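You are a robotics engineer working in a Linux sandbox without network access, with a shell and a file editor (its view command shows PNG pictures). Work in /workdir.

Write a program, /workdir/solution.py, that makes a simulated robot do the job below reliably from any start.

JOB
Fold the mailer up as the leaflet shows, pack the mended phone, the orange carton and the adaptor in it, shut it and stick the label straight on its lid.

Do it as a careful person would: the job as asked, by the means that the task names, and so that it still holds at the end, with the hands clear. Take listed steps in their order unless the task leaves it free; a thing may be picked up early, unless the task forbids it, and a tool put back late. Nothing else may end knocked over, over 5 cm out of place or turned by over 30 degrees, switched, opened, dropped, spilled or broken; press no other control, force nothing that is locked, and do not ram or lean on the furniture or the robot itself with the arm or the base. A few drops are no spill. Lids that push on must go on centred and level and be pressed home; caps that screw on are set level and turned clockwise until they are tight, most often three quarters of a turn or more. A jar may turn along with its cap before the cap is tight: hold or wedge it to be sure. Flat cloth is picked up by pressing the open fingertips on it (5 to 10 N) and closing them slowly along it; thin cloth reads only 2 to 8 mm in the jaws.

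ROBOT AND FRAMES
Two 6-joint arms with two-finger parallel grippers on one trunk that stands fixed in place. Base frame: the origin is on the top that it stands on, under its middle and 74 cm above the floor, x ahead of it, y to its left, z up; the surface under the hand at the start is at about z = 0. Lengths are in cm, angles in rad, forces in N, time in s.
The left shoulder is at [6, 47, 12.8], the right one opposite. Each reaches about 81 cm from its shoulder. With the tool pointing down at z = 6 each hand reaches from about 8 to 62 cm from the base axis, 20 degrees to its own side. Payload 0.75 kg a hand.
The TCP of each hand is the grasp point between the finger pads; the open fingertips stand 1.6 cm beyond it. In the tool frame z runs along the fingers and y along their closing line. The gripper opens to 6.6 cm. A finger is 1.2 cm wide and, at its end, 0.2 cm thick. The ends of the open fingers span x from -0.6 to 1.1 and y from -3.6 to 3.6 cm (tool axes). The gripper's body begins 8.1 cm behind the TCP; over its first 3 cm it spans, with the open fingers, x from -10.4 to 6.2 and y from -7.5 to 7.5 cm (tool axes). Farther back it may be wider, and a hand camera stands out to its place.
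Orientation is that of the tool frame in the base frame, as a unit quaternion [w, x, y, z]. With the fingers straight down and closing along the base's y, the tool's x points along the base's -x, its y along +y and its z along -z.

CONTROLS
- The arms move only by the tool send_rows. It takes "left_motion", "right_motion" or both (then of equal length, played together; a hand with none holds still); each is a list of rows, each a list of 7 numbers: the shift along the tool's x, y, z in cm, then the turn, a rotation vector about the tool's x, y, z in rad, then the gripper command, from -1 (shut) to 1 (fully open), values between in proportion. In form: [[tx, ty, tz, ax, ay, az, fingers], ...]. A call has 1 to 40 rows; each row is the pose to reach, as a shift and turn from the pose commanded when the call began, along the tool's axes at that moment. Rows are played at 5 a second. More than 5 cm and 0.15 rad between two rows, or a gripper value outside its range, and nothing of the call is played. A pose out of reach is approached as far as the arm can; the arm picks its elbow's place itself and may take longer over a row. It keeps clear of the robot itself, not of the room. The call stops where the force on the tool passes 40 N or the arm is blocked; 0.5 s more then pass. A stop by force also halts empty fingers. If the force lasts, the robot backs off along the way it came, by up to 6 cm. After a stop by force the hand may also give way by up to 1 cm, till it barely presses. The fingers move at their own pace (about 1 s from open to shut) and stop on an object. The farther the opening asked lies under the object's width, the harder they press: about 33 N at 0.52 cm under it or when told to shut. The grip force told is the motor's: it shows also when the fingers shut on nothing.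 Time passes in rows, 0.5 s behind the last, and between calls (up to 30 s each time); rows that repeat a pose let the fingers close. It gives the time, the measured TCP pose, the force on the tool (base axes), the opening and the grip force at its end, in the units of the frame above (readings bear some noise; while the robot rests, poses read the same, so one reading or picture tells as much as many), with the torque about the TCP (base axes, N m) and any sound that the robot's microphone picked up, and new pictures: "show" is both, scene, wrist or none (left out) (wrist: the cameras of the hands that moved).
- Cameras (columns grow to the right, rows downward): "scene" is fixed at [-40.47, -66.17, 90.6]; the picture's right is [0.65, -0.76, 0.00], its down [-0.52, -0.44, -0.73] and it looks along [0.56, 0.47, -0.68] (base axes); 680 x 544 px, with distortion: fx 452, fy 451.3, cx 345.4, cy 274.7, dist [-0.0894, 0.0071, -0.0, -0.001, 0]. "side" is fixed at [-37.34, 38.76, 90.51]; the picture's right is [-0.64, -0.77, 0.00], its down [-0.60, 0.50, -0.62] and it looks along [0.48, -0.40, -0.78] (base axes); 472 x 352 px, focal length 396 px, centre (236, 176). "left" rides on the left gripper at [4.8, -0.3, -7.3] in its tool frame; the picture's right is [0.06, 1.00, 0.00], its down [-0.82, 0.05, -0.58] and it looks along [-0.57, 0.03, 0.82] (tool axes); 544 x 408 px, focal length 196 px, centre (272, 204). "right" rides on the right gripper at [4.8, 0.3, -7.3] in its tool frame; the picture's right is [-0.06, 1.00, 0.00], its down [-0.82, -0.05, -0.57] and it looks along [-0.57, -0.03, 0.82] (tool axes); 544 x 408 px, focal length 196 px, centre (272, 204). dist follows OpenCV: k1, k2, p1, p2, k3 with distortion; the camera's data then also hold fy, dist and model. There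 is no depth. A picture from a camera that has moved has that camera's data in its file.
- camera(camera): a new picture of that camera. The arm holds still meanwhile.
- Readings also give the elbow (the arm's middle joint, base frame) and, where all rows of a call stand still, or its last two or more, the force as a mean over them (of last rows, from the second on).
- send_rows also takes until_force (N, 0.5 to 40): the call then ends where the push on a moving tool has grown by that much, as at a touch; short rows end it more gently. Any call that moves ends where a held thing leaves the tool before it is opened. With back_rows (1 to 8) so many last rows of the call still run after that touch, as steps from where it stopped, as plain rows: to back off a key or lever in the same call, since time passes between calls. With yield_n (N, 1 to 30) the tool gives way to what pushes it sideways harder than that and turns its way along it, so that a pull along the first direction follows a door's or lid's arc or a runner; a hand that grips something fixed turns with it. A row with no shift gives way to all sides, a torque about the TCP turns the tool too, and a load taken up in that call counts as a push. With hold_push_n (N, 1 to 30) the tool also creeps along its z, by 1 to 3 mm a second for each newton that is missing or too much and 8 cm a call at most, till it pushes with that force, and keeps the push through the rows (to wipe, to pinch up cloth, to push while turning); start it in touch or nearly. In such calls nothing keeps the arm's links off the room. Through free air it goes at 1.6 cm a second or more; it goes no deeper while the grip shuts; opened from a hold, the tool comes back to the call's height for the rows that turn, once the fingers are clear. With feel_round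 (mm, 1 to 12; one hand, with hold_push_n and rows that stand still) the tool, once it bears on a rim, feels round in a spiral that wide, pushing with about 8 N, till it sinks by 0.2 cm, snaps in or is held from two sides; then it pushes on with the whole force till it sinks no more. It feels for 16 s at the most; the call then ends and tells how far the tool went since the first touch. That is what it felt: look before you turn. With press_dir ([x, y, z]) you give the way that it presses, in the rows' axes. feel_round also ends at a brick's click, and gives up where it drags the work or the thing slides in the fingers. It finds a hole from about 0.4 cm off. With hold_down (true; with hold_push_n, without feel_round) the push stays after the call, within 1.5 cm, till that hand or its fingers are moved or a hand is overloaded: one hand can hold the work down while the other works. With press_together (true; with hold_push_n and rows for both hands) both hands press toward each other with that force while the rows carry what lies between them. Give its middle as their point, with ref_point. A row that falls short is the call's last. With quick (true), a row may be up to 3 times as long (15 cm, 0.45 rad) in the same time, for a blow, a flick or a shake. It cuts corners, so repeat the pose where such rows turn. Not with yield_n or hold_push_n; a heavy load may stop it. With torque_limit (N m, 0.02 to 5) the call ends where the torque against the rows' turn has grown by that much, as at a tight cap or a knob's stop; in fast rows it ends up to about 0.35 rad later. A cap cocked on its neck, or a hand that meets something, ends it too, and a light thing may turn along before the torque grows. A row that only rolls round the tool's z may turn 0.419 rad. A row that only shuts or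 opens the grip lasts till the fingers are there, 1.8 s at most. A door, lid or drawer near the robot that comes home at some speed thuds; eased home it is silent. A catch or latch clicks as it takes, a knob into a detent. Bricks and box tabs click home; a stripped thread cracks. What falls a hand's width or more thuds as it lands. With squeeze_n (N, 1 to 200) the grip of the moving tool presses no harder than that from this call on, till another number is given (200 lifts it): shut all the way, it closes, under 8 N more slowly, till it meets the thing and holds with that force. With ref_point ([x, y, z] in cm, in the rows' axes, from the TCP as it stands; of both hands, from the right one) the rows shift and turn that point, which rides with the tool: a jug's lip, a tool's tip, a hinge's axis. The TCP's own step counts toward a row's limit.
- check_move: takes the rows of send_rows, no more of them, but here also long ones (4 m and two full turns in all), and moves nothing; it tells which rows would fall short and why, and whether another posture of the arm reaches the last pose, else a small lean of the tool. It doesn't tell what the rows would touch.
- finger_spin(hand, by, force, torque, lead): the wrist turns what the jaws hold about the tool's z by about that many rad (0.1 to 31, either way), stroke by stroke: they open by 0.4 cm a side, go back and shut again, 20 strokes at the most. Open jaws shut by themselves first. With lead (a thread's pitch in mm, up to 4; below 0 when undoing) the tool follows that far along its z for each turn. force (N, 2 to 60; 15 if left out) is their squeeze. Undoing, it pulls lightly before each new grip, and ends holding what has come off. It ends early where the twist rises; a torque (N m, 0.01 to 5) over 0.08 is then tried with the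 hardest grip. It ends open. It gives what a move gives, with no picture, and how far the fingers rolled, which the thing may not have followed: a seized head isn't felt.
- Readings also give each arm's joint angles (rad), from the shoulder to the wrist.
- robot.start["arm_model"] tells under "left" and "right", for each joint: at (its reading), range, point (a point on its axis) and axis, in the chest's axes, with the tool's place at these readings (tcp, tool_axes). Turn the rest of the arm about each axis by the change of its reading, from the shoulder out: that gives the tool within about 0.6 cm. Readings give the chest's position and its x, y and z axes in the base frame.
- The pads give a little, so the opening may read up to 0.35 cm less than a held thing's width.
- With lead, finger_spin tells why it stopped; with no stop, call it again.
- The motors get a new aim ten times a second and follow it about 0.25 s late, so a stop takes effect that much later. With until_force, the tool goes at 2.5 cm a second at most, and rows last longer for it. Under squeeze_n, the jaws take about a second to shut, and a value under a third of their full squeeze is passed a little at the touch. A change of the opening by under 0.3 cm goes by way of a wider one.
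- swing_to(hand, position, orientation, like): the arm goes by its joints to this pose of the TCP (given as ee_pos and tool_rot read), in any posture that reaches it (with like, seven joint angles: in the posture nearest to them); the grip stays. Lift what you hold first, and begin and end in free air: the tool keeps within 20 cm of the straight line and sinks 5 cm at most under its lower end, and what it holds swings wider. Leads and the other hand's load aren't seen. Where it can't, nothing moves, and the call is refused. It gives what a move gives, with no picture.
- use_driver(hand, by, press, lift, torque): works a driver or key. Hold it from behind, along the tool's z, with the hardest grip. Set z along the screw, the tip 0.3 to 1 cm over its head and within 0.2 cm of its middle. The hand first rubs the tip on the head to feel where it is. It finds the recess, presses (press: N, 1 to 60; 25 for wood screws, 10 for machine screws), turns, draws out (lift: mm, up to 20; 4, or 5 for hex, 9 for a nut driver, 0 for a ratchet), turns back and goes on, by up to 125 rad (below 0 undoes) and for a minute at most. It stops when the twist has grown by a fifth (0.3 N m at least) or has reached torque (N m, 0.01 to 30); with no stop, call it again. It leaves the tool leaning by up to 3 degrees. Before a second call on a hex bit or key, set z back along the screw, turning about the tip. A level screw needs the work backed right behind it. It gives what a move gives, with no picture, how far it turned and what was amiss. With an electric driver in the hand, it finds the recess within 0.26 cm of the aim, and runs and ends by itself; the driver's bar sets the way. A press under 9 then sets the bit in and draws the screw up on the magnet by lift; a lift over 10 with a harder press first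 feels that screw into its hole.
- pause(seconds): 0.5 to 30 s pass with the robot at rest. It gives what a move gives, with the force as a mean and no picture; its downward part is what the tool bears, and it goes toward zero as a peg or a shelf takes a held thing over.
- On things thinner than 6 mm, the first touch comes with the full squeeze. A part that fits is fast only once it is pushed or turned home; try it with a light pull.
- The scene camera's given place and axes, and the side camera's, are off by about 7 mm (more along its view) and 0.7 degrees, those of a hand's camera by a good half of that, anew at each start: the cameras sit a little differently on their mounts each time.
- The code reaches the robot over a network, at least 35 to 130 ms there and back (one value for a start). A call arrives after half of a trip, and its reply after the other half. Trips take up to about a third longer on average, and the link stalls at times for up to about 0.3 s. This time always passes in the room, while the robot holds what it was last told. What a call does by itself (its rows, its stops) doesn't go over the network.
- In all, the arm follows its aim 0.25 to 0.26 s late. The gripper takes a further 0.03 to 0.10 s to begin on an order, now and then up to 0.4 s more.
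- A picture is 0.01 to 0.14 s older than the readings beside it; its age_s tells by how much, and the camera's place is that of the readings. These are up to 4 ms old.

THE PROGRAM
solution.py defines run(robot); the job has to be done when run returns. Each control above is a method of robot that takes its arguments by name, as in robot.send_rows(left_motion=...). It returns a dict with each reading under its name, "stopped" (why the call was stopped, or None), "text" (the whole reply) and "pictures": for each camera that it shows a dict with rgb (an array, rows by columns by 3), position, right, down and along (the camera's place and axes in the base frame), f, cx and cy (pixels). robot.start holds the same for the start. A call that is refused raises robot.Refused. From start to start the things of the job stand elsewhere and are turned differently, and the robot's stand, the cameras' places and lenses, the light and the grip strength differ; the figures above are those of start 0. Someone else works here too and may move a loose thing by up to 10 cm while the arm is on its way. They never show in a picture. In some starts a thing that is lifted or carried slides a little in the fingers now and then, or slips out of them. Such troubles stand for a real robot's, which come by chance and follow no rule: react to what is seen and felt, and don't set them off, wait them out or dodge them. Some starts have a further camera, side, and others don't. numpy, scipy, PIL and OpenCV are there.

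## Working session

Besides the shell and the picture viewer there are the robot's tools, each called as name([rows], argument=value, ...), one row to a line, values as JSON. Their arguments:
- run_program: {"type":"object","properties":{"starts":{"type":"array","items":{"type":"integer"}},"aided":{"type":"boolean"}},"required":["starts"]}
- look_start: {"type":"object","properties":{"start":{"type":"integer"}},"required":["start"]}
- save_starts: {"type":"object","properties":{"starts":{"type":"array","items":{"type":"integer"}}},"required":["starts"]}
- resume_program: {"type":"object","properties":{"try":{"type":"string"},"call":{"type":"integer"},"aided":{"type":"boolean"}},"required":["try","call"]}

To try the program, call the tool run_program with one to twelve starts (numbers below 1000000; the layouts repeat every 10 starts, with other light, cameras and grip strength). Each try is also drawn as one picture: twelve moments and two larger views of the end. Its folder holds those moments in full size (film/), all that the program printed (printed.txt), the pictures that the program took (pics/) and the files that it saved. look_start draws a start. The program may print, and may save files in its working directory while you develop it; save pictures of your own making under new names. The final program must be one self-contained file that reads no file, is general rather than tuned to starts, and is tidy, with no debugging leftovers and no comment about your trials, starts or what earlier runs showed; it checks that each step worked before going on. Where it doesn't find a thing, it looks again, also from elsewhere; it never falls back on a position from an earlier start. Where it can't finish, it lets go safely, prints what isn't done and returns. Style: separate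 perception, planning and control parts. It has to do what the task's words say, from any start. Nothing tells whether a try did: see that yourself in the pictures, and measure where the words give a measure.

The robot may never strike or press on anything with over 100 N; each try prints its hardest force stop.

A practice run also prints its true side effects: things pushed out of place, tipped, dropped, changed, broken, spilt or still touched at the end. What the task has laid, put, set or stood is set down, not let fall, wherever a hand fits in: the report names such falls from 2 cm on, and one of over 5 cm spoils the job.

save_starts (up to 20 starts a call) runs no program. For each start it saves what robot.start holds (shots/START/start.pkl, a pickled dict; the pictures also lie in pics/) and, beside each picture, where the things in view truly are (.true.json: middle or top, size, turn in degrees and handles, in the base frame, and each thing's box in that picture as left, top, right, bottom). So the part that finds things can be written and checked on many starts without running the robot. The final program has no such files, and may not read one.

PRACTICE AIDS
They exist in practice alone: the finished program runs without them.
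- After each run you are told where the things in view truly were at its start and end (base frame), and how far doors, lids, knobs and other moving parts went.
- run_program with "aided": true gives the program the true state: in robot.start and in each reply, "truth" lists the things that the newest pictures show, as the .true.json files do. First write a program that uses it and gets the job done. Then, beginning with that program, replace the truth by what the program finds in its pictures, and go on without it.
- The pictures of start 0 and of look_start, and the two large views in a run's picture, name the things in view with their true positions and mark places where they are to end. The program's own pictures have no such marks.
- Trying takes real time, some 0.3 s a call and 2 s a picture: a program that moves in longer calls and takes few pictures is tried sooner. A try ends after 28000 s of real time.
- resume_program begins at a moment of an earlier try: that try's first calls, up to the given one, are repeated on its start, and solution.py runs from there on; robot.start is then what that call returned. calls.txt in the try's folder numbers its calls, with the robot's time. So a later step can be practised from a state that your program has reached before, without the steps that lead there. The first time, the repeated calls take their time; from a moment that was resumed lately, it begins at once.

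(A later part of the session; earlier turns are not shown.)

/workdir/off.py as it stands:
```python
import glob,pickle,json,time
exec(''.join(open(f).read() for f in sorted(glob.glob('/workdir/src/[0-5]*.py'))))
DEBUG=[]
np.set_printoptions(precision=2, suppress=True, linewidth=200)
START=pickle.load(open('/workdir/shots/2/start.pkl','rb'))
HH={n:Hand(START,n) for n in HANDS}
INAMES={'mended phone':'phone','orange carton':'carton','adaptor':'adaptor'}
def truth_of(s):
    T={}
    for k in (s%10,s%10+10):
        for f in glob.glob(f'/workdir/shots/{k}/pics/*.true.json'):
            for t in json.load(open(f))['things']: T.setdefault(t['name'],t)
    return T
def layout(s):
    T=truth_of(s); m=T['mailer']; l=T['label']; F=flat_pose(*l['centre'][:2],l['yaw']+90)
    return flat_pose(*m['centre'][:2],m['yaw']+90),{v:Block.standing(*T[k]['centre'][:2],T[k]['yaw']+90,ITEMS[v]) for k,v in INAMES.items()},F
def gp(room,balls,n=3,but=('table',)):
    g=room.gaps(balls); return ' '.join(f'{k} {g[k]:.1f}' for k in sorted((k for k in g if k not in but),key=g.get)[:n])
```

```bash
cd /workdir; cat src/40_control.py src/30_planning.py; cat mkj.sh; cat /tmp/e.py; cat /tmp/q2.py
```

```text
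# =============================================================================
# Control
# =============================================================================

HANDS = {"left": 1, "right": -1}
ROW_TIME, LONGEST_STEP, WIDEST_TURN = 0.2, 4.8, 0.145
SLID_OFF = "left the tool"


def read_pose(reply, hand):
    w, x, y, z = reply[hand + "_tool_rot"]
    return Pose(reply[hand + "_ee_pos"], Rotation.from_quat([x, y, z, w]).as_matrix())


class Hand:
    """One arm: its model, its latest readings, what it was told and what is wanted of it."""

    def __init__(self, start, name):
        self.name, self.side, self.moves = name, HANDS[name], Moves(HANDS[name])
        self.chain = Chain(start, name)
        camera = View(start["pictures"][name], name).pose
        self.model = ArmModel(self.chain, read_pose(start, name).inv() @ camera)
        self.read(start)
        self.accept_place()
        self.gap, self.load, self.push_depth = self.opening, NO_LOAD, 0.0

    def read(self, reply):
        self.read_tcp = read_pose(reply, self.name)
        self.joints = self.chain.inverse(self.read_tcp, np.array(reply[self.name + "_joint angles"])[JOINTS])
        self.force = vec(*reply[self.name + "_wrist_force"])
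        self.opening = reply[self.name + "_opening"]

    def accept_place(self):
        """After a stop the robot aims at where it stood; from there it has sagged a little."""
        sag, play = self.chain.sag_and_play(self.joints)
        self.aim, self.aim_known = self.chain.forward(self.joints - np.clip(0, sag - play, sag + play)), False
        self.wanted, self.lean, self.push = self.joints.copy(), np.zeros(6), np.zeros(3)

    @property
    def tip(self):
        return self.model.tip(self.joints)

    @property
    def goal(self):
        return self.model.tip(self.wanted)

    def pinches_card(self):
        return 0.1 < self.opening < 0.7

    def balls(self):
        return arm_balls(self.model, self.joints, self.opening, self.load)

    def aim_for(self, joints):
        """The TCP pose to command so that the joints, with their sag and friction, get to these angles."""
        step = joints - self.wanted
        self.lean = np.where(np.abs(step) > 3e-4, np.sign(step), self.lean)
        self.wanted = joints
        sag, play = self.chain.sag_and_play(joints)
        lead = self.chain.deflection(joints, self.push, self.push_depth)
        self.lean = np.where(np.abs(lead) > 0.2 * play, np.sign(lead), self.lean)
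        return self.chain.forward(joints - sag + self.lean * play + lead)

    def solve(self, tip, seed):
        """Joint angles for a tip pose. At the end of a joint's range the tool may lean a little."""
        def error(joints):
            return self.model.tip(joints).minus(tip) * [1, 1, 1, 2, 2, 2]

        joints, (low, high) = self.model.joints_for(tip, seed), self.chain.limits.T + [[0.05], [-0.05]]
        if np.linalg.norm(error(np.clip(joints, low, high))) > 0.02:
            joints = least_squares(error, np.clip(seed, low, high), bounds=(low, high)).x
        if np.linalg.norm(error(joints)) > 0.25:
            raise Failed(f"the {self.name} hand cannot reach {tip.p.round(1)}")
        return joints

    def line(self, waypoints, speed):
        """Rows (joints, opening) along straight lines through waypoints (tip pose, opening)."""
        rows, pose, joints, gap = [], self.goal, self.wanted, self.gap
        for end, end_gap in waypoints:
            delta = end.minus(pose)
            count = int(max(np.linalg.norm(delta[:3]) / min(speed * ROW_TIME, 3.0), np.linalg.norm(delta[3:]) / 0.1,
                            abs(end_gap - gap) / 1.4)) + 1
            for k in range(1, count + 1):
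                joints = self.solve(pose.nudged(delta * k / count), joints)
                rows.append((joints, gap + (end_gap - gap) * k / count))
            pose, gap = end, end_gap
        return rows

    def through(self, route, gap, speed):
        """Rows along straight lines in joint space."""
        rows, joints = [], self.wanted
        for end in route:
            count = int(np.linalg.norm((end - joints) * JOINT_REACH) / (speed * ROW_TIME)) + 1
            rows += [(joints + (end - joints) * k / count, gap) for k in range(1, count + 1)]
            joints = end
        return rows


class Rig:
    """Both arms, the cameras and the microphone."""

    def __init__(self, robot):
        self.robot = robot
        self.hands = {name: Hand(robot.start, name) for name in HANDS}
        self.fixed_cameras = {name: None for name in robot.start["pictures"] if name not in HANDS}
        self.clicks = 0

    def call(self, control, **arguments):
        try:
            reply = getattr(self.robot, control)(**arguments)
        except self.robot.Refused as refusal:
            self.give_in(f"{control} was refused: {refusal}")
        if control != "camera":
            for hand in self.hands.values():
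                hand.read(reply)
        self.clicks += sum(line.count("click") for line in reply["text"].split("\n") if "heard" in line)
        return reply

    def look(self, name):
        view = View(self.call("camera", camera=name)["pictures"][name], name)
        if name in HANDS:
            hand = self.hands[name]
            view.joints, view.opening, view.pose = hand.joints, hand.opening, hand.model.camera(hand.joints)
        else:
            view.pose = self.fixed_cameras[name] or view.pose
        return view

    def look_all(self):
        return [self.look(name) for name in [*self.fixed_cameras, *self.hands]]

    def wait(self, seconds):
        self.call("pause", seconds=seconds)

    def swing(self, hand, tip):
        """Goes through free air by the joints; this also makes the commanded pose known."""
        joints = hand.model.joints_for(tip, hand.wanted)
        stopped = self.set_aim(hand, hand.aim_for(joints), joints)
        if stopped:
            self.give_in(f"the {hand.name} hand was stopped: {stopped}")

    def set_aim(self, hand, aim, joints):
        """Commands a pose outright, where rows only tell steps. Gives why it was stopped, if it was."""
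        x, y, z, w = Rotation.from_matrix(aim.R).as_quat().tolist()
        reply = self.call("swing_to", hand=hand.name, position=aim.p.tolist(), orientation=[w, x, y, z],
                          like=np.insert(joints, 2, 0.0).tolist())
        hand.aim, hand.aim_known = aim, not reply["stopped"]
        return reply["stopped"]

    def give_in(self, trouble):
        """A stop makes both hands go slack."""
        for hand in self.hands.values():
            hand.accept_place()
        raise Failed(trouble)

    def play(self, paths):
        """Plays rows (joints, opening) for one hand or both together."""
        for hand in paths:
            if not hand.aim_known:
                with suppress(Failed):
                    self.set_aim(hand, hand.aim, hand.joints)
        rows, last = [], {hand: hand.aim for hand in paths}
        for k in range(max(len(path) for path in paths.values())):
            row = {hand: path[min(k, len(path) - 1)] for hand, path in paths.items()}
            aims = {hand: hand.aim_for(joints) for hand, (joints, _) in row.items()}
            steps = {hand: aims[hand].minus(last[hand]) for hand in paths}
            parts = 1 + int(max(max(np.linalg.norm(d[:3]) / LONGEST_STEP, np.linalg.norm(d[3:]) / WIDEST_TURN)
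                                for d in steps.values()))
            rows += [{hand: (last[hand].nudged(steps[hand] * i / parts), row[hand][1]) for hand in paths}
                     for i in range(1, parts + 1)]
            last = aims
        while rows:
            rows = self.send(rows)

    def send(self, rows):
        """Sends the first of these rows {hand: (aim, opening)} and gives back those that are left."""
        motions = {}
        for hand in rows[0]:
            to_tool, motion = hand.aim.inv(), []
            for row in rows[:40]:
                hand.aim, hand.gap = row[hand]
                step, fingers = to_tool @ hand.aim, float(np.clip(2 * hand.gap / FULL_OPENING - 1, -1, 1))
                motion.append([*step.p.tolist(), *logm(step.R).tolist(), fingers])
            motions[hand.name + "_motion"] = motion
        reply = self.call("send_rows", **motions)
        stopped = reply["stopped"] or ("out of reach" if "out of reach" in reply["text"] else None)
        if not stopped:
            return rows[40:]
        if SLID_OFF in stopped and not any(len(hand.load) for hand in rows[0]):
            played = int(re.search(r"stopped in row (\d+)", reply["text"]).group(1))
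            stopped = self.take_up({hand: aim for hand, (aim, _) in rows[played - 1].items()})
            if not stopped:
                return rows[played:]
        self.give_in(f"a move ended early: {stopped}")

    def take_up(self, aims):
        """A panel that slides off empty fingers is no reason to stop: both hands get their aims again."""
        aims = {**{hand: hand.aim for hand in self.hands.values() if hand not in aims}, **aims}
        for _ in range(5):
            stopped = next(filter(None, (self.set_aim(hand, aim, hand.joints) for hand, aim in aims.items())), None)
            if SLID_OFF not in (stopped or ""):
                break
        return stopped

# =============================================================================
# Planning: what is in the way, and paths round it
# =============================================================================

def _finger_balls():
    """(x, y, z, radius) of balls that fill a shut finger, in the tip's frame."""
    rows = [(0, 0.15, -0.4, 0.45), (0, 0.3, -1.2, 0.6)]
    for depth, columns in ((2.2, 2), (3.4, 2), (4.8, 2), (6.4, 3), (8.3, 3)):
        inner, outer = 0.073 * depth, min(0.23 + 0.34 * depth, 2.6)
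        radius = (outer - inner) / 2 + 0.2
        for x in np.linspace(-min(0.5 + 0.31 * depth, 2.6) + radius, 0.5 + 0.33 * min(depth, 6.4) - radius, columns):
            rows.append((x, (inner + outer) / 2, -depth, radius))
    return np.array(rows)


FINGER_BALLS = _finger_balls()
BODY_BALLS = np.array([(x, y, -11.2, 1.7) for x in (-0.9, 1.4) for y in np.linspace(-6.1, 6.1, 6)]
                      + [(3.5, 0, -9.9, 1.1), (5.2, 0, -9.7, 1.2)]
                      + [(0, 0, -depth, 3.4) for depth in (13.5, 16.5, 19.5, 22)]
                      + [(-5, 0, -14.3, 2.3), (-8.4, -0.6, -14, 2.4), (-8.4, 0.6, -14, 2.4)])
CAMERA_BALLS = 2 * len(FINGER_BALLS) + np.array([12, 13])


def hand_balls(tip, gap):
    """The gripper as balls."""
    finger = FINGER_BALLS + [0, gap / 2, 0, 0]
    balls = np.vstack([np.stack([finger, finger * [1, -1, 1, 1]], 1).reshape(-1, 4), BODY_BALLS])
    return np.c_[tip @ balls[:, :3], balls[:, 3]]


def ball_row(start, end, radius, count):
    return np.c_[np.linspace(start, end, count), np.full(count, radius)]


NO_LOAD = np.zeros((0, 4))


def arm_balls(model, joints, gap, load=NO_LOAD):
    """The gripper, the forearm and a load (given in the tip's frame) as balls."""
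    tcp, points, _ = model.chain.links(joints + model.values[:6])
    foot = model.foot(model.values)
    tip = foot @ tcp @ TIP
    return np.vstack([hand_balls(tip, gap), ball_row(foot @ points[4], foot @ points[2], 3.6, 9)[1:],
                      np.c_[tip @ load[:, :3], load[:, 3]]])


TRUNK_BALLS = np.vstack([ball_row((0, 0, 1), (0, 0, 6), 4.9, 3), ball_row((-1, 0, 10), (-14, 0, 50), 2.8, 16)]
                        + [[(6, 47 * s, 4, 11), (6, 47 * s, 12, 9)] for s in (1, -1)])
# The board behind the table, and the back corners, where the leaflet's stand and the tape are kept.
KEEP_OUT = {"board": Block.standing(69.5, 0, 0, (20, 200, 90)), "tape": Block.standing(55, 42, 0, (13, 30, 5)),
            "leaflet": Block(Pose((39, -50, 0), turn(EY, 30)) @ Pose((8, 0, 15)), (16, 51, 34))}


class Room:
    """What a hand has to keep clear of: blocks, the mailer's panels, the robot and further balls."""

    def __init__(self, blocks, mailer=None, angles=None, balls=()):
        self.blocks, self.balls = {**KEEP_OUT, **blocks}, np.vstack([TRUNK_BALLS, *balls])
        self.panels = {name: (mailer @ pose).inv() for name, pose in panel_poses(angles).items()} if mailer else {}

    def gaps(self, balls):
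        """For each obstacle, how far the nearest of these balls is from it."""
        centres, radii = balls[:, :3], balls[:, 3]
        found = {"table": (centres[:, 2] - radii).min(),
                 "robot": (cdist(centres, self.balls[:, :3]) - radii[:, None] - self.balls[:, 3]).min()}
        for name, block in self.blocks.items():
            found[name] = block.gap_to(balls)
        for name, to_panel in self.panels.items():
            local = to_panel @ centres
            found[name] = (np.hypot(beside_panel(name, local), local[:, 2] - CARD / 2) - CARD / 2 - radii).min()
        return found

    def clearance(self, balls, but=()):
        return min(gap for name, gap in self.gaps(balls).items() if name not in but)


def joint_margin(chain, joints):
    """How far the arm is from its joints' limits and from a straight wrist."""
    return min((joints - chain.limits[:, 0]).min(), (chain.limits[:, 1] - joints).min(), abs(joints[4]) - 0.12)


def posture(model, tip):
    """The joint angles for a tip pose with the wrist the usual way round, or None."""
    chain = model.chain
    waist = chain.home[0] + np.radians(heading(tip.p - chain.points[0]) - heading(chain.tcp.p - chain.points[0]))
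    for roll in (0, 2, -2):
        joints = model.joints_for(tip, vec(waist, 0.1, 2.0, 0, 1.0, roll))
        joints[[3, 5]] = wrap(joints[[3, 5]], 2 * np.pi)
        if np.abs(model.tip(joints).minus(tip)).max() < 0.02 and joints[4] > 0:
            return joints if joint_margin(chain, joints) > 0.04 else None
    return None


JOINT_REACH = vec(45, 45, 35, 20, 22, 11)


def plan_route(model, start, goal, gap, room, load=NO_LOAD, margin=1.5):
    """Joint angles that lead from start to goal through free air, or None.

    Two trees grow towards each other. Near its ends the route may be as close
    to things as the ends are themselves.
    """
    def apart(a, b):
        return np.linalg.norm((a - b) * JOINT_REACH, axis=-1)

    ends = [(q, min(room.clearance(arm_balls(model, q, gap, load)) - 0.2, margin)) for q in (start, goal)]

    def free(q):
        needed = min([margin] + [least + 0.1 * apart(q, end) for end, least in ends])
        return joint_margin(model.chain, q) > 0.03 and room.clearance(arm_balls(model, q, gap, load)) >= needed

    def advance(a, b, limit=np.inf):
        """The farthest free point on the way from a to b."""
        count, last = int(apart(a, b) / 1.2) + 1, a
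        for k in range(1, count + 1):
            q = a + (b - a) * k / count
            if k * 1.2 > limit or not free(q):
                return last
            last = q
        return b

    def shorten(route):
        """Leaves out corners, and cuts across those that stay."""
        for cut in (0.5, 0.3, 0.2):
            k = 0
            while k < len(route) - 2:
                later = range(len(route) - 1, k + 1, -1)
                far = next((j for j in later if advance(route[k], route[j]) is route[j]), k + 1)
                route = route[:k + 1] + route[far:]
                k += 1
            for k in range(len(route) - 2, 0, -1):
                a, b = (route[k] + (route[k + side] - route[k]) * cut for side in (-1, 1))
                if advance(a, b) is b:
                    route = route[:k] + [a, b] + route[k + 1:]
        return route[1:]

    random = np.random.default_rng(0)
    trees = [[[start]], [[goal]]]
    for attempt in range(600):
        grown, other = trees[attempt % 2], trees[1 - attempt % 2]
        target = start if attempt == 0 else start + (goal - start) * random.random() + random.normal(
            0, 8 + attempt / 20, 6) / JOINT_REACH - [0, 0.1, 0.2, 0, 0, 0]
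        branch = min(grown, key=lambda path: apart(path[-1], target))
        branch = branch + [advance(branch[-1], target, 15)]
        grown.append(branch)
        meeting = min(other, key=lambda path: apart(path[-1], branch[-1]))
        reached = advance(meeting[-1], branch[-1])
        if reached is branch[-1]:
            return shorten((branch + meeting[::-1])[::1 if attempt % 2 == 0 else -1])
        other.append(meeting + [reached])
    return None
#!/bin/sh
# usage: ./mkj.sh 'python statements'   (development build)
cd /workdir; cat src/[0-5]*.py dev/stub.py > solution.py; printf '%s\n' "$1" >> solution.py; python3 -m pyflakes solution.py 2>/dev/null; python3 -c "exec(open('solution.py').read())"
LOUD=False
def lab(job,t,pic=True):
    h=job.right
    if pic: snap(('right',))
    T=TRUTH['label']; F=job.label; c=F.inv()@vec(*T['centre']); tip=F.inv()@(h.tip@vec(0,0,0))
    f=min((F.inv()@(h.tip@vec(0,s*h.opening/2,0)) for s in(1,-1)),key=lambda p:p[0])
    _print(t,'finger',f.round(2),'label',(c-C0[0]).round(2),'size',T['size'],'tilt',T['tilt'],'z',T['foot_top_z'],'F',(F.R.T@h.force).round(0))
C0=[0]
def run(robot):
    wrap_perception(); _note(robot.start); job=Job(Spy(robot)); JOB[0]=job; FIRST[0]=robot.start
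    job.attempt(*job.steps()[0]); job.park(job.right); mark(1); _print('call',CALLS[0])
    self=job; hand=job.right; at=partial(hand.moves.with_label,elevation=78)
    self.travel(hand, at(-5.2, 5, gap=FULL_OPENING), self.label)
    self.note_label(locate_label([self.rig.look(hand.name)], self.label)); C0[0]=job.label.inv()@vec(*TRUTH['label']['centre']); _print(TRUTH['label'],C0)
    overhang=2.4
    self.go(hand, at(-5.3, 3, gap=FULL_OPENING), at(-5.1, -1.15, gap=FULL_OPENING), speed=4, frame=self.label); lab(job,'down')
    for angle in range(0, 76, 15):
        x, z = -4.1 + overhang * (1 - cosd(angle)), overhang * sind(angle) - 1.15
        self.go(hand, *[at(x, z, gap=FULL_OPENING)] * 3, speed=2, frame=self.label); lab(job,angle)
    self.go(hand, *[at(x, z, gap=gap) for gap in (3, 1, 0, 0, 0)], speed=2, frame=self.label); lab(job,'shut')
exec(open('/workdir/off.py').read())
h=HH['right']; print(h.chain.limits.T, h.chain.points)
def grip(beta,psi,cam,x=-3.6,z=0.0):
    a=vec(cosd(psi)*cosd(beta),sind(psi),-cosd(psi)*sind(beta)); n=vec(sind(beta),0,cosd(beta))
    return Pose((x,-2.0*np.sign(psi)*min(abs(psi)/45,1),z),tool_axes(a,cam*np.cross(n,a)))
for s in (2,8,7,1,3,0,9):
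    P,items,F=layout(s); F=F@Pose((0,0,7.5)); mid=F@vec(FEEDER_BEHIND_LABEL,0,0)
    room=Room({'feeder':Block.standing(*mid[:2],F.yaw,FEEDER)}); print('layout',s,F.p[:2],round(F.yaw))
    for beta in (15,30,45,55,65,78):
        row=f' b{beta:2d}'
        for psi in (-90,-75,-60,-45,-30,-15,0,15,30,45,60,75,90):
            best=None
            for cam in(1,-1):
                t=F@grip(beta,psi,cam); q=posture(h.model,t)
                if q is None: continue
                g=room.gaps(arm_balls(h.model,q,3)[4:]); g['feeder']+=1; g['leaflet']+=2; k=min(g,key=g.get)
                if best is None or g[k]>best[0]: best=(g[k],k[0],'+' if cam>0 else '-')
            row+='    ... ' if best is None else f' {best[0]:5.1f}{best[1]}{best[2]}'
        print(row)
```

```bash
cd /workdir; ls runs | tail -8; cat runs/131_start302/printed.txt | cut -c1-260; cat runs/131_start212/printed.txt | cut -c1-260; cat dev/stub.py; cat sn.py; python3 /tmp/q2.py
```

```text
130_start304
130_start305
130_start306
130_start307
130_start308
130_start309
131_start212
131_start302
mark 1 call 39
call 39
{'name': 'label', 'centre': [24.0, -46.6, 7.5], 'size': [6.0, 9.0, 0.0], 'yaw': -78.0, 'tilt': 0, 'foot_top_z': [7.4, 7.6]} [array([-0.26, -0.16, -0.  ])]
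down finger [-5.04  0.01 -1.03] label [0. 0. 0.] size [6.0, 9.0, 0.0] tilt 0 z [7.4, 7.6] F [0. 1. 6.]
0 finger [-4.39 -0.1  -1.16] label [0. 0. 0.] size [6.0, 9.0, 0.0] tilt 0 z [7.4, 7.6] F [-19.   2.   2.]
15 finger [-3.95 -0.08 -0.46] label [0.22 0.06 0.7 ] size [6.0, 9.0, 0.0] tilt 27 z [7.5, 8.9] F [ 0. -2. -6.]
30 finger [-3.76 -0.01  0.1 ] label [0.31 0.04 0.9 ] size [6.0, 9.0, 0.0] tilt 34 z [7.5, 9.3] F [-5. -0. -5.]
45 finger [-3.37 -0.05  0.64] label [ 0.51 -0.    1.3 ] size [6.0, 9.0, 0.0] tilt 17 z [7.5, 10.2] F [-4. -1. -5.]
60 finger [-2.84 -0.01  1.08] label [1.04 0.09 1.5 ] size [6.0, 9.0, 0.0] tilt 19 z [7.5, 10.5] F [-5.  1. -5.]
75 finger [-2.2  -0.02  1.27] label [1.75 0.05 1.5 ] size [6.0, 9.0, 0.0] tilt 19 z [7.5, 10.5] F [-6.  1. -3.]
shut finger [-2.25  0.08  1.26] label [2.79 0.14 0.1 ] size [6.0, 9.0, 0.0] tilt 2 z [7.5, 7.7] F [ 5. -3.  2.]
mark 1 call 39
call 39
{'name': 'label', 'centre': [24.0, -46.6, 7.5], 'size': [6.0, 9.0, 0.0], 'yaw': -78.0, 'tilt': 0, 'foot_top_z': [7.4, 7.6]} [array([ 0.01, -0.14, -0.  ])]
down finger [-5.07 -0.03 -1.03] label [0. 0. 0.] size [6.0, 9.0, 0.0] tilt 0 z [7.4, 7.6] F [-0. -1.  7.]
0 finger [-4.11 -0.08 -1.03] label [0.12 0.08 0.4 ] size [6.0, 9.0, 0.0] tilt 15 z [7.5, 8.3] F [-7.  1. -2.]
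15 finger [-4.01 -0.01 -0.43] label [0.12 0.08 0.6 ] size [6.0, 9.0, 0.0] tilt 22 z [7.5, 8.7] F [ 1. -1. -8.]
30 finger [-3.75  0.01  0.11] label [0.22 0.06 1.  ] size [6.0, 9.0, 0.0] tilt 13 z [7.5, 9.5] F [-4.  2. -4.]
45 finger [-3.29  0.    0.63] label [0.41 0.02 1.2 ] size [6.0, 9.0, 0.0] tilt 8 z [7.5, 10.0] F [-4. -0. -7.]
60 finger [-2.83 -0.04  0.99] label [ 0.51 -0.01  1.7 ] size [6.0, 9.0, 0.0] tilt 24 z [7.5, 10.9] F [-5. -0. -5.]
75 finger [-2.28 -0.04  1.3 ] label [0.82 0.03 2.  ] size [6.0, 9.0, 0.0] tilt 30 z [7.5, 11.5] F [-7.  1. -4.]
shut finger [-2.25  0.11  1.27] label [0.63 0.07 1.9 ] size [6.0, 9.0, 0.0] tilt 16 z [7.5, 11.3] F [ 8. -1.  2.]


# ---------------- development harness ----------------
DEBUG=[]
import pickle, time, os, sys, traceback, copy
np.set_printoptions(precision=2, suppress=True, linewidth=200)
_print=print; LOUD=False
def print(*a,**k):
    text=' '.join(map(str,a))
    with open('log.txt','a') as f: f.write(text+k.get('end','\n'))
    if LOUD or not text.startswith(('  ','##')): _print(*a,**k)
TRUTH={}; T0=time.time(); CALLS=[0]; NOW={}; CLOCK=[0]; SEEN={}
SHORT={'mailer lid':'lid','mailer tuck flap':'tuck','mailer back wall':'back','mailer front wall':'front'}
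for _s,_n in(('left','L'),('right','R')):
    for _a,_b in(('lid wing','wing'),('back ear','backear'),('front ear','frontear'),('inner wall','inner'),('outer wall','outer'),('wall top','top')): SHORT[f'mailer {_s} {_a}']=_b+_n
LONG={'phone':'mended phone','carton':'orange carton','adaptor':'adaptor'}
PREV=[None]
def _note(reply):
    CLOCK[0]=reply.get('clock',CLOCK[0])
    odd=[l for l in reply['text'].split('\n') if l and not l.startswith(('taken','clock','left_','right_','chest','left joints allow','right joints allow','stops so far'))]
    if odd and CALLS[0]: print('   >> call',CALLS[0],' | '.join(odd)[:200],*([PREV[0],'->',[reply.get(h+'_wrist_force') for h in HANDS]] if reply.get('stopped') else []))
    if 'left_wrist_force' in reply: PREV[0]=[reply.get(h+'_wrist_force') for h in HANDS]
    for t in reply.get('truth') or []:
        TRUTH[t['name']]=t; SEEN[t['name']]=CALLS[0]
        if 'now' in t: NOW[SHORT[t['name']]]=t['now']
class Spy:
    def __init__(s,r): s._r=r; s.start=r.start; s.Refused=r.Refused
    def __getattr__(s,n):
        f=getattr(s._r,n)
        def g(**kw):
            r=f(**kw); CALLS[0]+=1; _note(r); return r
        return g
def true_mailer():
    t=TRUTH['mailer']; tilt=t['tilt']; yaw=t['yaw']+90; c=vec(*t['centre'])
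    base=float(np.degrees(np.arcsin(np.clip((c[2]-.15)/6.15,0,1)))) if tilt>2 else 0
    return flat_pose(*(c[:2]-6.15*(1-cosd(base))*vec(cosd(yaw),sind(yaw))),yaw),{**NOW,'base':base}
def true_item(n): t=TRUTH[LONG[n]]; return Block.standing(*t['centre'][:2],t['yaw']+90,ITEMS[n])
def true_label():
    t=TRUTH['label']; F=flat_pose(*t['centre'][:2],t['yaw']+90,7.5)
    return F@Pose((-(4.5-t['size'][1]/2),0,0)) if t['size'][1]<8.5 else F
def fmt(a): return ' '.join(f'{k}={v:.0f}' for k,v in a.items() if abs(v)>1.5)
def plain(o):
    if isinstance(o,Pose): return ('@Pose',o.p,o.R)
    if isinstance(o,Block): return ('@Block',plain(o.pose),o.size)
    if isinstance(o,Hand): return ('@Hand',o.name)
    if isinstance(o,View): return ('@View',dict(name=o.name,png=cv2.imencode('.png',o.rgb)[1],pose=plain(o.pose),focal=o.focal,centre=o.centre,dist=o.dist,joints=o.joints,opening=o.opening))
    if isinstance(o,dict): return {k:plain(v) for k,v in o.items()}
    if isinstance(o,(list,tuple,set)): return type(o)(plain(v) for v in o)
    return o
def unplain(o,hands=None):
    if isinstance(o,tuple) and o and isinstance(o[0],str) and o[0][0]=='@':
        if o[0]=='@Pose': return Pose(o[1],o[2])
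        if o[0]=='@Block': return Block(unplain(o[1]),o[2])
        if o[0]=='@Hand': return hands[o[1]]
        d=o[1]; P=unplain(d['pose'])
        v=View(dict(rgb=cv2.imdecode(d['png'],1),position=P.p,right=P.R[:,0],down=P.R[:,1],along=P.R[:,2],f=d['focal'][0],fy=d['focal'][1],cx=d['centre'][0]+.5,cy=d['centre'][1]+.5,dist=d['dist']),d['name'])
        v.joints,v.opening=d['joints'],d['opening']; return v
    if isinstance(o,dict): return {k:unplain(v,hands) for k,v in o.items()}
    if isinstance(o,(list,tuple,set)): return type(o)(unplain(v,hands) for v in o)
    return o
JOB=[None]; STEP=['']
def dump(kind,**d):
    j=JOB[0]
    pickle.dump(plain(dict(d,kind=kind,step=STEP[0],truth=dict(TRUTH),now=dict(NOW),age={k:CALLS[0]-c for k,c in SEEN.items()},mailer=dict(j.mailer.__dict__),blocks=j.blocks,
        tips={n:h.tip for n,h in j.rig.hands.items()},values={n:h.model.values for n,h in j.rig.hands.items()})),open(f'obs_{CALLS[0]:04d}_{kind}.pkl','wb'))
def save_state(job,number,first):
    S=dict(number=number,calls=CALLS[0],start=first,now=dict(NOW),truth=dict(TRUTH),seen=dict(SEEN),mailer=job.mailer.__dict__,fixed=job.rig.fixed_cameras,clicks=job.rig.clicks,
      job={k:v for k,v in job.__dict__.items() if k not in('rig','left','right','mailer','phases')},
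      hands={n:dict({k:v for k,v in h.__dict__.items() if k not in('chain','model','moves')},values=h.model.values) for n,h in job.rig.hands.items()})
    pickle.dump(plain(S),open(f'state_{number:02d}.pkl','wb'))
def load_state(robot,path):
    S=pickle.load(open('/workdir/runs/'+path,'rb')); spy=Spy(robot); spy.start=S['start']; job=Job(spy); S=unplain(S,job.rig.hands)
    CALLS[0]=S['calls']; NOW.update(S['now']); TRUTH.update(S['truth']); SEEN.update(S['seen']); job.__dict__.update(S['job']); job.mailer.__dict__.update(S['mailer'])
    job.rig.fixed_cameras,job.rig.clicks=S['fixed'],S['clicks']
    for n,h in job.rig.hands.items(): h.model.values=S['hands'][n].pop('values'); h.__dict__.update(S['hands'][n])
    return job,S['number'],S['start']
RESUME=None; STOP=99; USE_TRUTH=set(); MAXFAIL=3
def wrap_perception():
    g=globals()
    for meth in('track','search'):
        def f(self,views,*a,_real=getattr(Mailer,meth,None),_n=meth,**k):
            dump(_n,views=views,args=a); msg=''; r=True
            if _real and 'mailer' not in USE_TRUTH: t=time.time(); r=_real(self,views,*a,**k); msg=f' [{_n[0]}{self.usual_misfit:.0f}]'
            if self.pose is None: return r
            if 'mailer' in TRUTH:
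                P,A=true_mailer()
                if 'mailer' in USE_TRUTH: self.pose,self.angles=P,A
                else:
                    e=self.pose.minus(P); msg+=f' ERR {e[:2]} {np.degrees(e[5]):.1f} '+' '.join(f'{k}{self.angles.get(k,0)-v:+.0f}' for k,v in A.items() if abs(self.angles.get(k,0)-v)>5)
                print(f'  c{CALLS[0]} {P.p[:2]} {P.yaw:.0f} t{TRUTH["mailer"]["tilt"]}',fmt({k:v for k,v in A.items() if abs(v-LAST.get(k,0))>2.5}),msg); LAST.update({k:v for k,v in A.items() if abs(v-LAST.get(k,0))>2.5})
            else: print(f'  c{CALLS[0]} {self.pose.p[:2]} {self.pose.yaw:.0f}',fmt({k:v for k,v in self.angles.items() if abs(v-LAST.get(k,0))>2.5}),msg); LAST.update({k:v for k,v in self.angles.items() if abs(v-LAST.get(k,0))>2.5})
            return r
        setattr(Mailer,meth,f)
    def item(name,views,mailer,*a,_real=g.get('locate_item')):
        dump('item'+name,views=views,args=a)
        if 'items' in USE_TRUTH: return true_item(name) if LONG[name] in TRUTH else None
        r=_real(name,views,mailer,*a); t=true_item(name) if LONG[name] in TRUTH else None
        print('  ',name,None if r is None else (r.pose.p.round(1),round(r.pose.yaw)),'' if t is None or r is None else f'ERR {(r.pose.p-t.pose.p)[:2]} {wrap(r.pose.yaw-t.pose.yaw,180):.0f}',np.array(DEBUG[-1])); return r
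    def label(views,*a,_real=g.get('locate_label')):
        dump('label',views=views,args=a)
        if 'label' in USE_TRUTH: return true_label() if 'label' in TRUTH else None
        r=_real(views,*a); t=true_label() if 'label' in TRUTH else None
        print('   label',None if r is None else (r.p.round(1),round(r.yaw)),'' if t is None or r is None else f'ERR {(r.p-t.p)[:2]} {wrap(r.yaw-t.yaw):.0f}',np.array(DEBUG[-1])); return r
    def held(view,tip,_real=g.get('locate_held_label')):
        dump('held',views=view,args=(tip,)); t=TRUTH.get('label'); T=None
        if t:
            c=tip.inv()@vec(*t['centre']); T=(c[2]+4.5,Pose((c[0],0,0)))
        if 'label' in USE_TRUTH: print('   held',T[0],T[1].p); return T if abs(c[1])<2 and 0<c[2]<5 else None
        r=_real(view,tip); print('   held',r and (r[0].round(1),r[1].p.round(1),np.degrees(logm(r[1].R)).round(0)),'TRUE',T and (T[0].round(1),T[1].p.round(1)),DEBUG[-1][0]); return r
    for n in('lies_in_box','locate_stuck_label','find_blank'):
        def f(*a,_real=g[n],_n=n):
            r=_real(*a); print('  ',_n,(r.p,round(r.yaw,1)) if isinstance(r,Pose) else r,np.array(DEBUG[-1])); return r
        g[n]=f
    g['locate_item'],g['locate_label'],g['locate_held_label']=item,label,held
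LAST={}
def run(robot):
    wrap_perception()
    if RESUME: job,begin,first=load_state(robot,RESUME)
    else: _note(robot.start); job,begin,first=Job(Spy(robot)),0,robot.start
    JOB[0]=job; steps=job.steps(); FIRST[0]=first
    for number,step in list(enumerate(steps))[begin:STOP]:
        save_state(job,number,first); STEP[0]=step[0]; print(f'## {number} {step[0][:26]} c{CALLS[0]} {CLOCK[0]:.0f}s')
        try: job.attempt(*step)
        except Failed as e: print('GIVEN UP',e); break
        except Exception: print(traceback.format_exc()); return
    else:
        save_state(job,number+1,first); print('END call',CALLS[0])
        if STOP>len(steps): job.finish()
    for n in list(LONG.values())+['label']:
        if n in TRUTH and job.mailer.pose: t=TRUTH[n]; print(n,(job.mailer.pose.inv()@vec(*t['centre'])).round(1),round(wrap(t['yaw']-job.mailer.pose.yaw,180)),t['tilt'],t['foot_top_z'],end='; ')

def brief(h,t,cams=('side',),keys=None):
    j=JOB[0]
    for c in cams:
        if c in j.rig.fixed_cameras or c in j.rig.hands: j.rig.look(c)
    P,A=true_mailer(); Bi=P.inv(); s=h.moves.suffix; e=(Bi@h.tip).minus(Bi@h.goal)
    print(f'  c{CALLS[0]}',t,'tip',(Bi@h.tip).p.round(1),'err',e[:3].round(1),'F',(Bi.R@h.force).round(0),'w',h.opening,
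          ' '.join(f'{k[:6]}={A.get(k,0):.0f}' for k in keys or ('outer'+s,'top'+s,'inner'+s,'front','back')),P.p[:2].round(1),round(P.yaw,1),TRUTH['mailer']['tilt'],'clk',j.rig.clicks)
FIRST=[None]
def mark(n): save_state(JOB[0],n,FIRST[0]); print('mark',n,'call',CALLS[0])
EXP=None
_run=run
def run(robot):
    if not EXP: return _run(robot)
    wrap_perception(); job,begin,FIRST[0]=load_state(robot,RESUME); JOB[0]=job
    try: EXP(job)
    except Exception: print(traceback.format_exc())

def _release(self,gap,_r=Job.release):
    P=true_mailer()[0] if 'mailer' in TRUTH else self.mailer.pose
    if DBG: self.rig.look('scene'); P=true_mailer()[0]; print('   release tip',(P.inv()@self.left.tip).p,'goal',(self.mailer.pose.inv()@self.left.goal).p,'box moved',(self.mailer.pose.inv()@P).p)
    _r(self,gap)
Job.release=_release; DBG=False

def snap(cams=('right',)):
    for c in cams:
        v=JOB[0].rig.look(c); cv2.imwrite(f'snap_{CALLS[0]:04d}_{c}.png',v.rgb[...,::-1])
import sys,cv2,numpy as np,glob
rows=[]
for r in sys.argv[1:]:
    fs=sorted(glob.glob(f'/workdir/runs/{r}/snap_*'))
    rows+= [np.hstack([cv2.resize(cv2.imread(f)[20:260,130:410],None,fx=1.4,fy=1.4) for f in (fs+fs[-1:]*8)[k:k+4]]) for k in (0,4)]
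cv2.imwrite('/workdir/pics/a.png',np.vstack(rows))
[[-3.05 -1.82  0.03 -3.05 -1.83 -3.05]
 [ 3.05  1.22  3.11  3.05  2.2   3.05]] [[  6.   -47.01   8.  ]
 [  6.   -47.01  12.8 ]
 [ 15.2  -35.13  39.45]
 [ 27.32 -19.49  42.31]
 [ 33.38 -11.66  43.75]
 [ 33.27 -11.79  33.27]]
layout 2 [ 24.  -46.6] 12
 b15  -0.3t-  -1.2r-  -3.2r-  -5.9r-  -9.3r-    ...     ...   -6.9r+  -3.9r+  -0.9r+   1.2t+   0.4t+  -0.3t+
 b30   0.1t-  -0.9r+  -3.3r-  -5.7r-  -8.0r+    ...     ...   -5.8r+  -3.3r+  -0.3r+   1.7r-   1.5t+   0.1t+
 b45   0.2r+  -0.9r+  -2.5r+  -4.1r-  -6.5r+  -8.3r-  -7.5r-  -4.7r-  -1.5r+   1.0r+   2.0r-   1.8f-   0.5t-
 b55   0.2r+  -0.7r+  -1.8r+  -3.4r+  -6.7r-  -7.6r-  -6.9r-  -4.4r+  -0.9r-   1.7r-   2.1f+   1.6f-   0.9f-
 b65   0.2r+  -0.3r+  -0.8r+  -3.3r-  -5.2r+  -5.8r-  -5.2r-  -2.9r-  -0.4r+   2.1r+   1.8f+   1.2f-   0.4f-
 b78  -3.2t-   0.4r-  -0.3r+  -1.6r+  -2.9r+  -3.1r+  -2.5r-  -0.9r-   1.3r-   1.9f+   1.4f+   0.6t+  -3.2t+
layout 8 [ 23.8 -50.4] 13
 b15  -1.9r-  -3.9r-  -6.6r-  -9.5r-    ...     ...   -6.7r+  -3.9r+  -0.9r+   1.8t+   1.2t+   0.4t+  -0.3t+
 b30  -1.7r+  -4.6r-  -7.0r-  -8.6r+    ...     ...   -5.7r+  -3.5r+  -0.5r+   2.8r+   2.7f+   1.5t+   0.1t+
 b45  -2.7r+  -4.5r+  -5.9r+  -6.5r+  -8.2r-  -7.3r-  -4.7r+  -1.9r+   0.7r+   2.8f+   2.3f+   1.8f-   0.5t-
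 b55  -3.2r+  -4.3r+  -4.9r+  -6.9r+  -8.1r-  -7.2r-  -4.5r+  -1.0r+   1.9r+   2.6f+   2.1f+   1.6f-   0.9f-
 b65  -3.3r+  -3.7r-  -4.8r-  -6.6r-  -6.8r+  -5.9r-  -3.1r-  -0.3r+   2.7f+   2.3f+   1.8f+   1.2f-   0.4f-
 b78  -3.3r+  -3.0r-  -3.8r+  -4.5r+  -4.6r-  -3.5r-  -1.2r-   1.5r-   2.4f+   1.9f+   1.4f+   0.6t+  -3.2t+
layout 7 [ 24.1 -40.2] 8
 b15  -0.3t-   0.4t-   1.2t-   0.2r-  -2.5r-  -5.6r-    ...     ...   -8.7r+  -5.8r+  -2.9r+  -0.9r+  -0.3t+
 b30   0.1t-   1.5t-   2.7f-   1.1r-  -1.9r-  -4.8r-    ...     ...   -7.6r-  -5.7r+  -3.3r+  -0.8r+   0.1t+
 b45   0.5t+   1.8f+   2.3f-   2.3r-  -0.3r-  -3.5r-  -6.1r+  -7.0r+  -6.1r-  -3.9r-  -2.5r-  -0.8r-   0.5t-
 b55   0.9f+   1.6f+   2.1f-   2.6f-   0.1r-  -3.1r-  -5.5r+  -6.4r-  -6.1r+  -3.3r-  -1.7r-  -0.6r-   0.6r-
 b65   0.4f+   1.2f+   1.8f-   2.3f-   0.8r-  -1.6r+  -4.0r+  -4.8r-  -4.5r-  -3.0r+  -1.0r+  -0.2r-   0.4r-
 b78  -3.2t-   0.6t-   1.4f-   1.9f-   2.4f+   0.4r+  -1.4r+  -2.2r+  -2.2r-  -1.3r-  -0.1r-   0.5r+  -3.2t+
layout 1 [ 26.1 -48.7] -8
 b15  -0.3t-   0.4t-   0.9r-  -1.3r-  -4.3r-  -7.3r-    ...     ...   -6.0r+  -2.6r+  -0.5r+   0.4t+  -0.3t+
 b30   0.1t-   1.5t-   1.7r-  -0.8r-  -3.8r-  -6.4r-    ...     ...   -5.4r+  -2.6r+  -0.1r+   1.5t+   0.1t+
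 b45   0.5t+   1.8f+   2.2r+   0.2r-  -2.2r-  -4.8r+  -6.3r-  -6.1r+  -3.4r-  -1.5r+   0.5r-   1.8f-   0.5t-
 b55   0.9f+   1.6f+   2.1f-   1.4r+  -1.9r-  -4.2r+  -5.4r-  -5.2r-  -3.4r+  -0.1r-   1.2r-   1.6f-   0.9f-
 b65   0.4f+   1.2f+   1.8f-   1.7r-  -0.6r+  -2.7r+  -3.7r-  -3.5r-  -2.0r-   0.0r+   1.8f+   1.2f-   0.4f-
 b78  -3.2t-   0.6t-   1.4f-   1.9f-   1.2r+  -0.3r+  -1.0r-  -0.9r-  -0.0r-   1.6r-   1.4f+   0.6t+  -3.2t+
layout 3 [ 26.4 -45.7] 21
 b15  -0.3t-  -1.3r-  -3.5r-  -6.3r-    ...     ...     ...   -3.7r+  -0.9r+   1.8t+   1.2t+   0.4t+  -0.3t+
 b30   0.1t-  -1.5r-  -4.0r-  -6.2r-    ...     ...   -5.9r+  -3.0r+  -0.1r+   3.0r+   2.7f+   1.5t+   0.1t+
 b45   0.4r+  -1.5r+  -3.2r+  -4.4r+  -6.0r+  -6.1r-  -4.3r-  -1.6r+   1.5r+   2.8f+   2.3f+   1.8f-   0.5t-
 b55  -0.1r+  -1.4r+  -2.4r+  -3.8r+  -5.6r+  -5.5r-  -3.7r-  -1.2r+   2.1r+   2.6f+   2.1f+   1.6f-   0.9f-
 b65  -0.3r+  -0.9r+  -1.7r-  -3.4r-  -4.2r+  -4.1r-  -2.4r-   0.2r-   2.7f+   2.3f+   1.8f+   1.2f-   0.4f-
 b78  -3.2t-  -0.2r-  -0.6r+  -1.6r+  -1.8r+  -1.5r-  -0.1r-   2.0r-   2.4f+   1.9f+   1.4f+   0.6t+  -3.2t+
layout 0 [ 29.2 -42.6] -37
 b15    ...    0.4t-   1.2t-   1.8t-   2.3t-   2.6t-   1.8r-  -0.5r-    ...     ...     ...   -5.0r+  -2.2r+
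 b30    ...    1.3t+   2.7f-   3.1f-   3.5f-   3.9f-   2.7r-   0.3r-    ...     ...     ...   -5.2r+  -3.5r+
 b45    ...    1.8f+   2.3f-   2.8f-   3.2f-   3.5f-   3.4r-   1.2r-  -2.6r-    ...     ...   -5.3r-  -4.5r+
 b55    ...    1.6f+   2.1f-   2.6f-   3.0f-   3.3f-   3.5f-   1.9r-  -1.1r-    ...     ...   -5.0r+  -4.7r-
 b65    ...    1.2f+   1.8f-   2.3f-   2.7f-   3.1f-   3.3f-   2.3r-  -0.9r-  -2.9r+  -3.8r+  -4.8r+  -4.8r-
 b78    ...    0.6t-   1.4f-   1.9f-   2.4f-   2.8f-   3.0f+   2.7f-   0.1r-  -2.2r+  -3.1r+  -4.2r+  -4.8r-
layout 9 [ 26.3 -40.2] 27
 b15  -0.3t-   0.4t-  -0.8r-  -3.3r-  -6.2r-    ...     ...   -5.2r+  -2.0r+   0.6r+   1.2t+   0.4t+  -0.3t+
 b30   0.1t-   1.5t-  -0.9r-  -3.4r-  -5.7r-    ...     ...   -4.5r+  -1.7r+   1.4r+   2.7f+   1.5t+   0.1t+
 b45   0.5t+   1.6r+  -0.3r+  -2.1r-  -3.7r+  -5.1r+  -4.8r-  -2.7r-  -0.2r+   2.3r+   2.3f+   1.8f-   0.5t-
 b55   0.9f+   1.6f+   0.4r+  -0.8r+  -3.6r-  -4.4r+  -4.0r-  -2.4r+   0.8r-   2.6f+   2.1f+   1.6f-   0.9f-
 b65   0.4f+   1.2f+   1.3r-  -0.6r-  -2.1r+  -2.7r-  -2.5r-  -0.8r-   1.6r-   2.3f+   1.8f+   1.2f-   0.4f-
 b78  -3.2t-   0.6t-   1.4f-   1.2r+   0.1r+  -0.1r+   0.2r-   1.4r-   2.4f+   1.9f+   1.4f+   0.6t+  -3.2t+
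```

```bash
cd /workdir; cat off.py dry.py; grep -n "LABEL\|FEEDER\|OVERHANG\|^TIP\|def tool_axes" -A0 src/10_model.py src/20_vision.py; grep -n "def tool_axes" -A8 src/*.py; cat edit.py
```

```text
import glob,pickle,json,time
exec(''.join(open(f).read() for f in sorted(glob.glob('/workdir/src/[0-5]*.py'))))
DEBUG=[]
np.set_printoptions(precision=2, suppress=True, linewidth=200)
START=pickle.load(open('/workdir/shots/2/start.pkl','rb'))
HH={n:Hand(START,n) for n in HANDS}
INAMES={'mended phone':'phone','orange carton':'carton','adaptor':'adaptor'}
def truth_of(s):
    T={}
    for k in (s%10,s%10+10):
        for f in glob.glob(f'/workdir/shots/{k}/pics/*.true.json'):
            for t in json.load(open(f))['things']: T.setdefault(t['name'],t)
    return T
def layout(s):
    T=truth_of(s); m=T['mailer']; l=T['label']; F=flat_pose(*l['centre'][:2],l['yaw']+90)
    return flat_pose(*m['centre'][:2],m['yaw']+90),{v:Block.standing(*T[k]['centre'][:2],T[k]['yaw']+90,ITEMS[v]) for k,v in INAMES.items()},F
def gp(room,balls,n=3,but=('table',)):
    g=room.gaps(balls); return ' '.join(f'{k} {g[k]:.1f}' for k in sorted((k for k in g if k not in but),key=g.get)[:n])
"""Kinematic dry run on random layouts: python3 dry.py first last"""
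import sys,traceback
exec(open('/workdir/off.py').read())
_print=print
LOG=[]
def print(*a): LOG.append(' '.join(map(str,a)))
def corners(b): return b.pose@(np.array(list(product((-0.5,0.5),repeat=3)))*b.size)
def rim(b):
    c=corners(b)[[0,2,6,4]]; p=np.linspace(c,np.roll(c,-1,0),12).reshape(-1,3); p[:,2]=0.8; return p
def rand_layout(seed):
    if seed<10: return layout(seed)
    r=np.random.default_rng(seed); U=r.uniform
    while True:
        P=flat_pose(U(13,26),U(-15,1),U(-42,42)); e=P@folded_edges({}); e[:,2]=.8
        if np.linalg.norm(e[:,:2],axis=1).min()<1.3 or e[:,0].max()>56.5 or e[:,0].min()<-1: continue
        it={'phone':Block.standing(U(2,8),U(18,27),U(-35,35),ITEMS['phone']),'carton':Block.standing(U(5,33),U(24,37),U(-45,45),ITEMS['carton']),'adaptor':Block.standing(U(14,36),U(14,27),U(-35,35),ITEMS['adaptor'])}
        if min(b.distances(e).min() for b in it.values())<.4: continue
        if min(it[a].distances(rim(it[b])).min() for a in it for b in it if a!=b)<2.5: continue
        if np.linalg.norm(it['carton'].pose.p[:2]-(6,47))<13.3: continue
        F=flat_pose(U(22.5,31),U(-52,-32),U(-42,42)); mid=F@vec(FEEDER_BEHIND_LABEL,0,0); fd=Block.standing(*mid[:2],F.yaw,FEEDER)
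        if fd.distances(e).min()<0.0: continue
        return P,it,F
W={}
class FakeRobot:
    Refused=KeyError
    start=START
def note(key,val):
    k=(W['step'],key)
    if val<W['min'].get(k,9): W['min'][k]=val
def check(hand):
    job=W['job']; b=arm_balls(hand.model,hand.joints,hand.opening,hand.load)
    for n,bl in W['things'].items():
        if n==job.carried or n==W.get('target') : continue
        note(hand.name[0]+'-'+n,(bl.distances(b[:,:3])-b[:,3]).min())
    for n in('tape','leaflet','board'): note(hand.name[0]+'-'+n,(KEEP_OUT[n].distances(b[:,:3])-b[:,3]).min()+(1.5 if n!='board' else 0))
    g=Room({}).gaps(b); note(hand.name[0]+'-trunk',g['robot'])
    o=job.other(hand).balls(); note('hands',(cdist(b[:,:3],o[:,:3])-b[:,3:]-o[:,3]).min()+1.0)
    if W['step'].startswith('find'): note(hand.name[0]+'-table',g['table'])
def setq(hand,q,gap):
    job=W['job']; hand.joints=hand.wanted=q; hand.gap=gap
    w=0.3
    if hand.name=='left':
        for n,bl in W['things'].items():
            if n in ITEMS and (job.carried==n or np.linalg.norm(bl.pose.p-hand.tip.p)<1.5): w=ITEMS[n][1]-.15
        if job.carried: w=ITEMS[job.carried][1]-.15
    hand.opening=max(gap,w)
def play(self,paths):
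    for k in range(max(len(p) for p in paths.values())):
        for h,p in paths.items(): setq(h,*p[min(k,len(p)-1)])
        if k%2==0 or k==max(len(p) for p in paths.values())-1:
            for h in paths: check(h)
    W['rows']+=k+1
    if any(h.push_depth for h in paths): self.clicks+=1
Rig.play=play
def swing(self,hand,tip):
    q=hand.model.joints_for(tip,hand.wanted); a=hand.joints
    for s in np.linspace(0,1,6): setq(hand,a+(q-a)*s,hand.gap); check(hand)
Rig.swing=swing; Rig.wait=lambda s,t:None
class V:
    def __init__(s,n): s.name=n; s.pose=Pose()
Rig.look=lambda s,n:V(n)
def track(self,views,expected):
    self.angles.update(expected); e=self.edges()
    for n,bl in W['things'].items():
        if n!=W['job'].carried: note('mailer-'+n,bl.distances(e).min()+.3)
Mailer.track=track; Mailer.search=lambda s,v:None
def find_blank(views): return W['P']
class Calibration:
    def __init__(s,m,b): s.blank=b
    def add_hand(s,*a): return True
    def fixed_camera(s,v): return Pose()
def locate_item(name,views,mailer,near=None): return W['things'].get(name)
def lies_in_box(name,*a): W['things'].pop(name,None); return True
def locate_label(views,near=None):
    if near is not None and W['job'].right.gap==0: return None
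    return W['F']@Pose((0,0,7.5))
def locate_held_label(*a): return 6.8,Pose()
def locate_stuck_label(*a): return Pose()
_sd=Job.set_down
def set_down(self,spot):
    n=self.carried; W['things'][n]=spot; W['target']=n; _sd(self,spot); W['target']=None; W['moved'].append(n[:2])
Job.set_down=set_down
_pk=Job.pick
def pick(self,name):
    W['target']=name; _pk(self,name); W['target']=None
    if W['step'].startswith('pack'): W['things'].pop(name,None)
Job.pick=pick
_pf=slide_for
def slide_for(hand,block,room):
    r=_pf(hand,block,room)
    if r: W['things'][W['target']]=Block(block.pose.shifted(r[2]-(0 if r[1] else 1.6)*unit(r[2])),block.size); W['moved'].append(('draw-' if r[1] else 'nudge-')+W['target'][:2])
    return r
_sr=slide_route
def slide_route(start,goal,angles,room):
    r=_sr(start,goal,angles,room); e=folded_edges(angles); W['route']=(r,e)
    for p in r: note('slide-feeder',W['things']['feeder'].distances(p@e).min()+.3)
    return r
def dry(seed):
    P,it,F=rand_layout(seed); mid=F@vec(FEEDER_BEHIND_LABEL,0,0); LOG.clear(); t=time.time()
    job=Job(FakeRobot()); W.clear(); W.update(job=job,P=P,F=F,things={**it,'feeder':Block.standing(*mid[:2],F.yaw,FEEDER)},min={},rows=0,moved=[],step='')
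    ok=True
    for st in job.steps():
        W['step']=st[0]
        if st[0]=='take the label': W['target']='feeder'
        elif W.get('target')=='feeder': W['target']=None
        try: job.attempt(*st)
        except TROUBLES as e: LOG.append(f'GIVEN UP {st[0]} {e}'); ok=False; break
    bad=sorted(((v,k) for k,v in W['min'].items() if v<0.3))
    _print(seed,'OK' if ok else 'FAIL',f'M {P.p[:2].round(0)} {P.yaw:.0f} F {F.p[:2].round(0)} {F.yaw:.0f}',W['moved'],f'{time.time()-t:.0f}s',
           '; '.join(f'{k[0][:22]}/{k[1]} {v:.1f}' for v,k in bad[:5]),'||',' '.join(dict.fromkeys(LOG))[:400],flush=True)
if __name__=='__main__':
    for s in range(int(sys.argv[1]),int(sys.argv[2])):
        try: dry(s)
        except Exception: _print(s,'CRASH',traceback.format_exc()[-900:],flush=True)
src/10_model.py:98:LABEL = vec(9.0, 6.0, 0.0)
src/10_model.py:99:FEEDER = vec(12.0, 12.0, 7.5)
src/10_model.py:100:FEEDER_BEHIND_LABEL, OVERHANG, LABEL_DROOP = 3.8, 2.4, 7
--
src/10_model.py:131:TIP = Pose((0.23, 0, 1.65))
--
src/10_model.py:136:def tool_axes(along, camera_side):
src/10_model.py:136:def tool_axes(along, camera_side):
src/10_model.py-137-    """Tool axes with the fingers along one direction and the camera towards another."""
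src/10_model.py-138-    z = unit(along)
src/10_model.py-139-    x = unit(camera_side - z * (z @ camera_side))
src/10_model.py-140-    return np.column_stack([x, np.cross(z, x), z])
src/10_model.py-141-
src/10_model.py-142-
src/10_model.py-143-JOINTS = [0, 1, 3, 4, 5, 6]
src/10_model.py-144-JOINT_STIFFNESS = vec(8000, 26500, 22700, 1000, 3700, 1040)  # N cm / rad
def sub(f,a,b,n=1):
    import glob
    f=glob.glob('/workdir/src/'+f+'*')[0] if '/' not in f else f
    s=open(f).read(); assert s.count(a)>=1,(f,a); open(f,'w').write(s.replace(a,b) if n==0 else s.replace(a,b,n))
```

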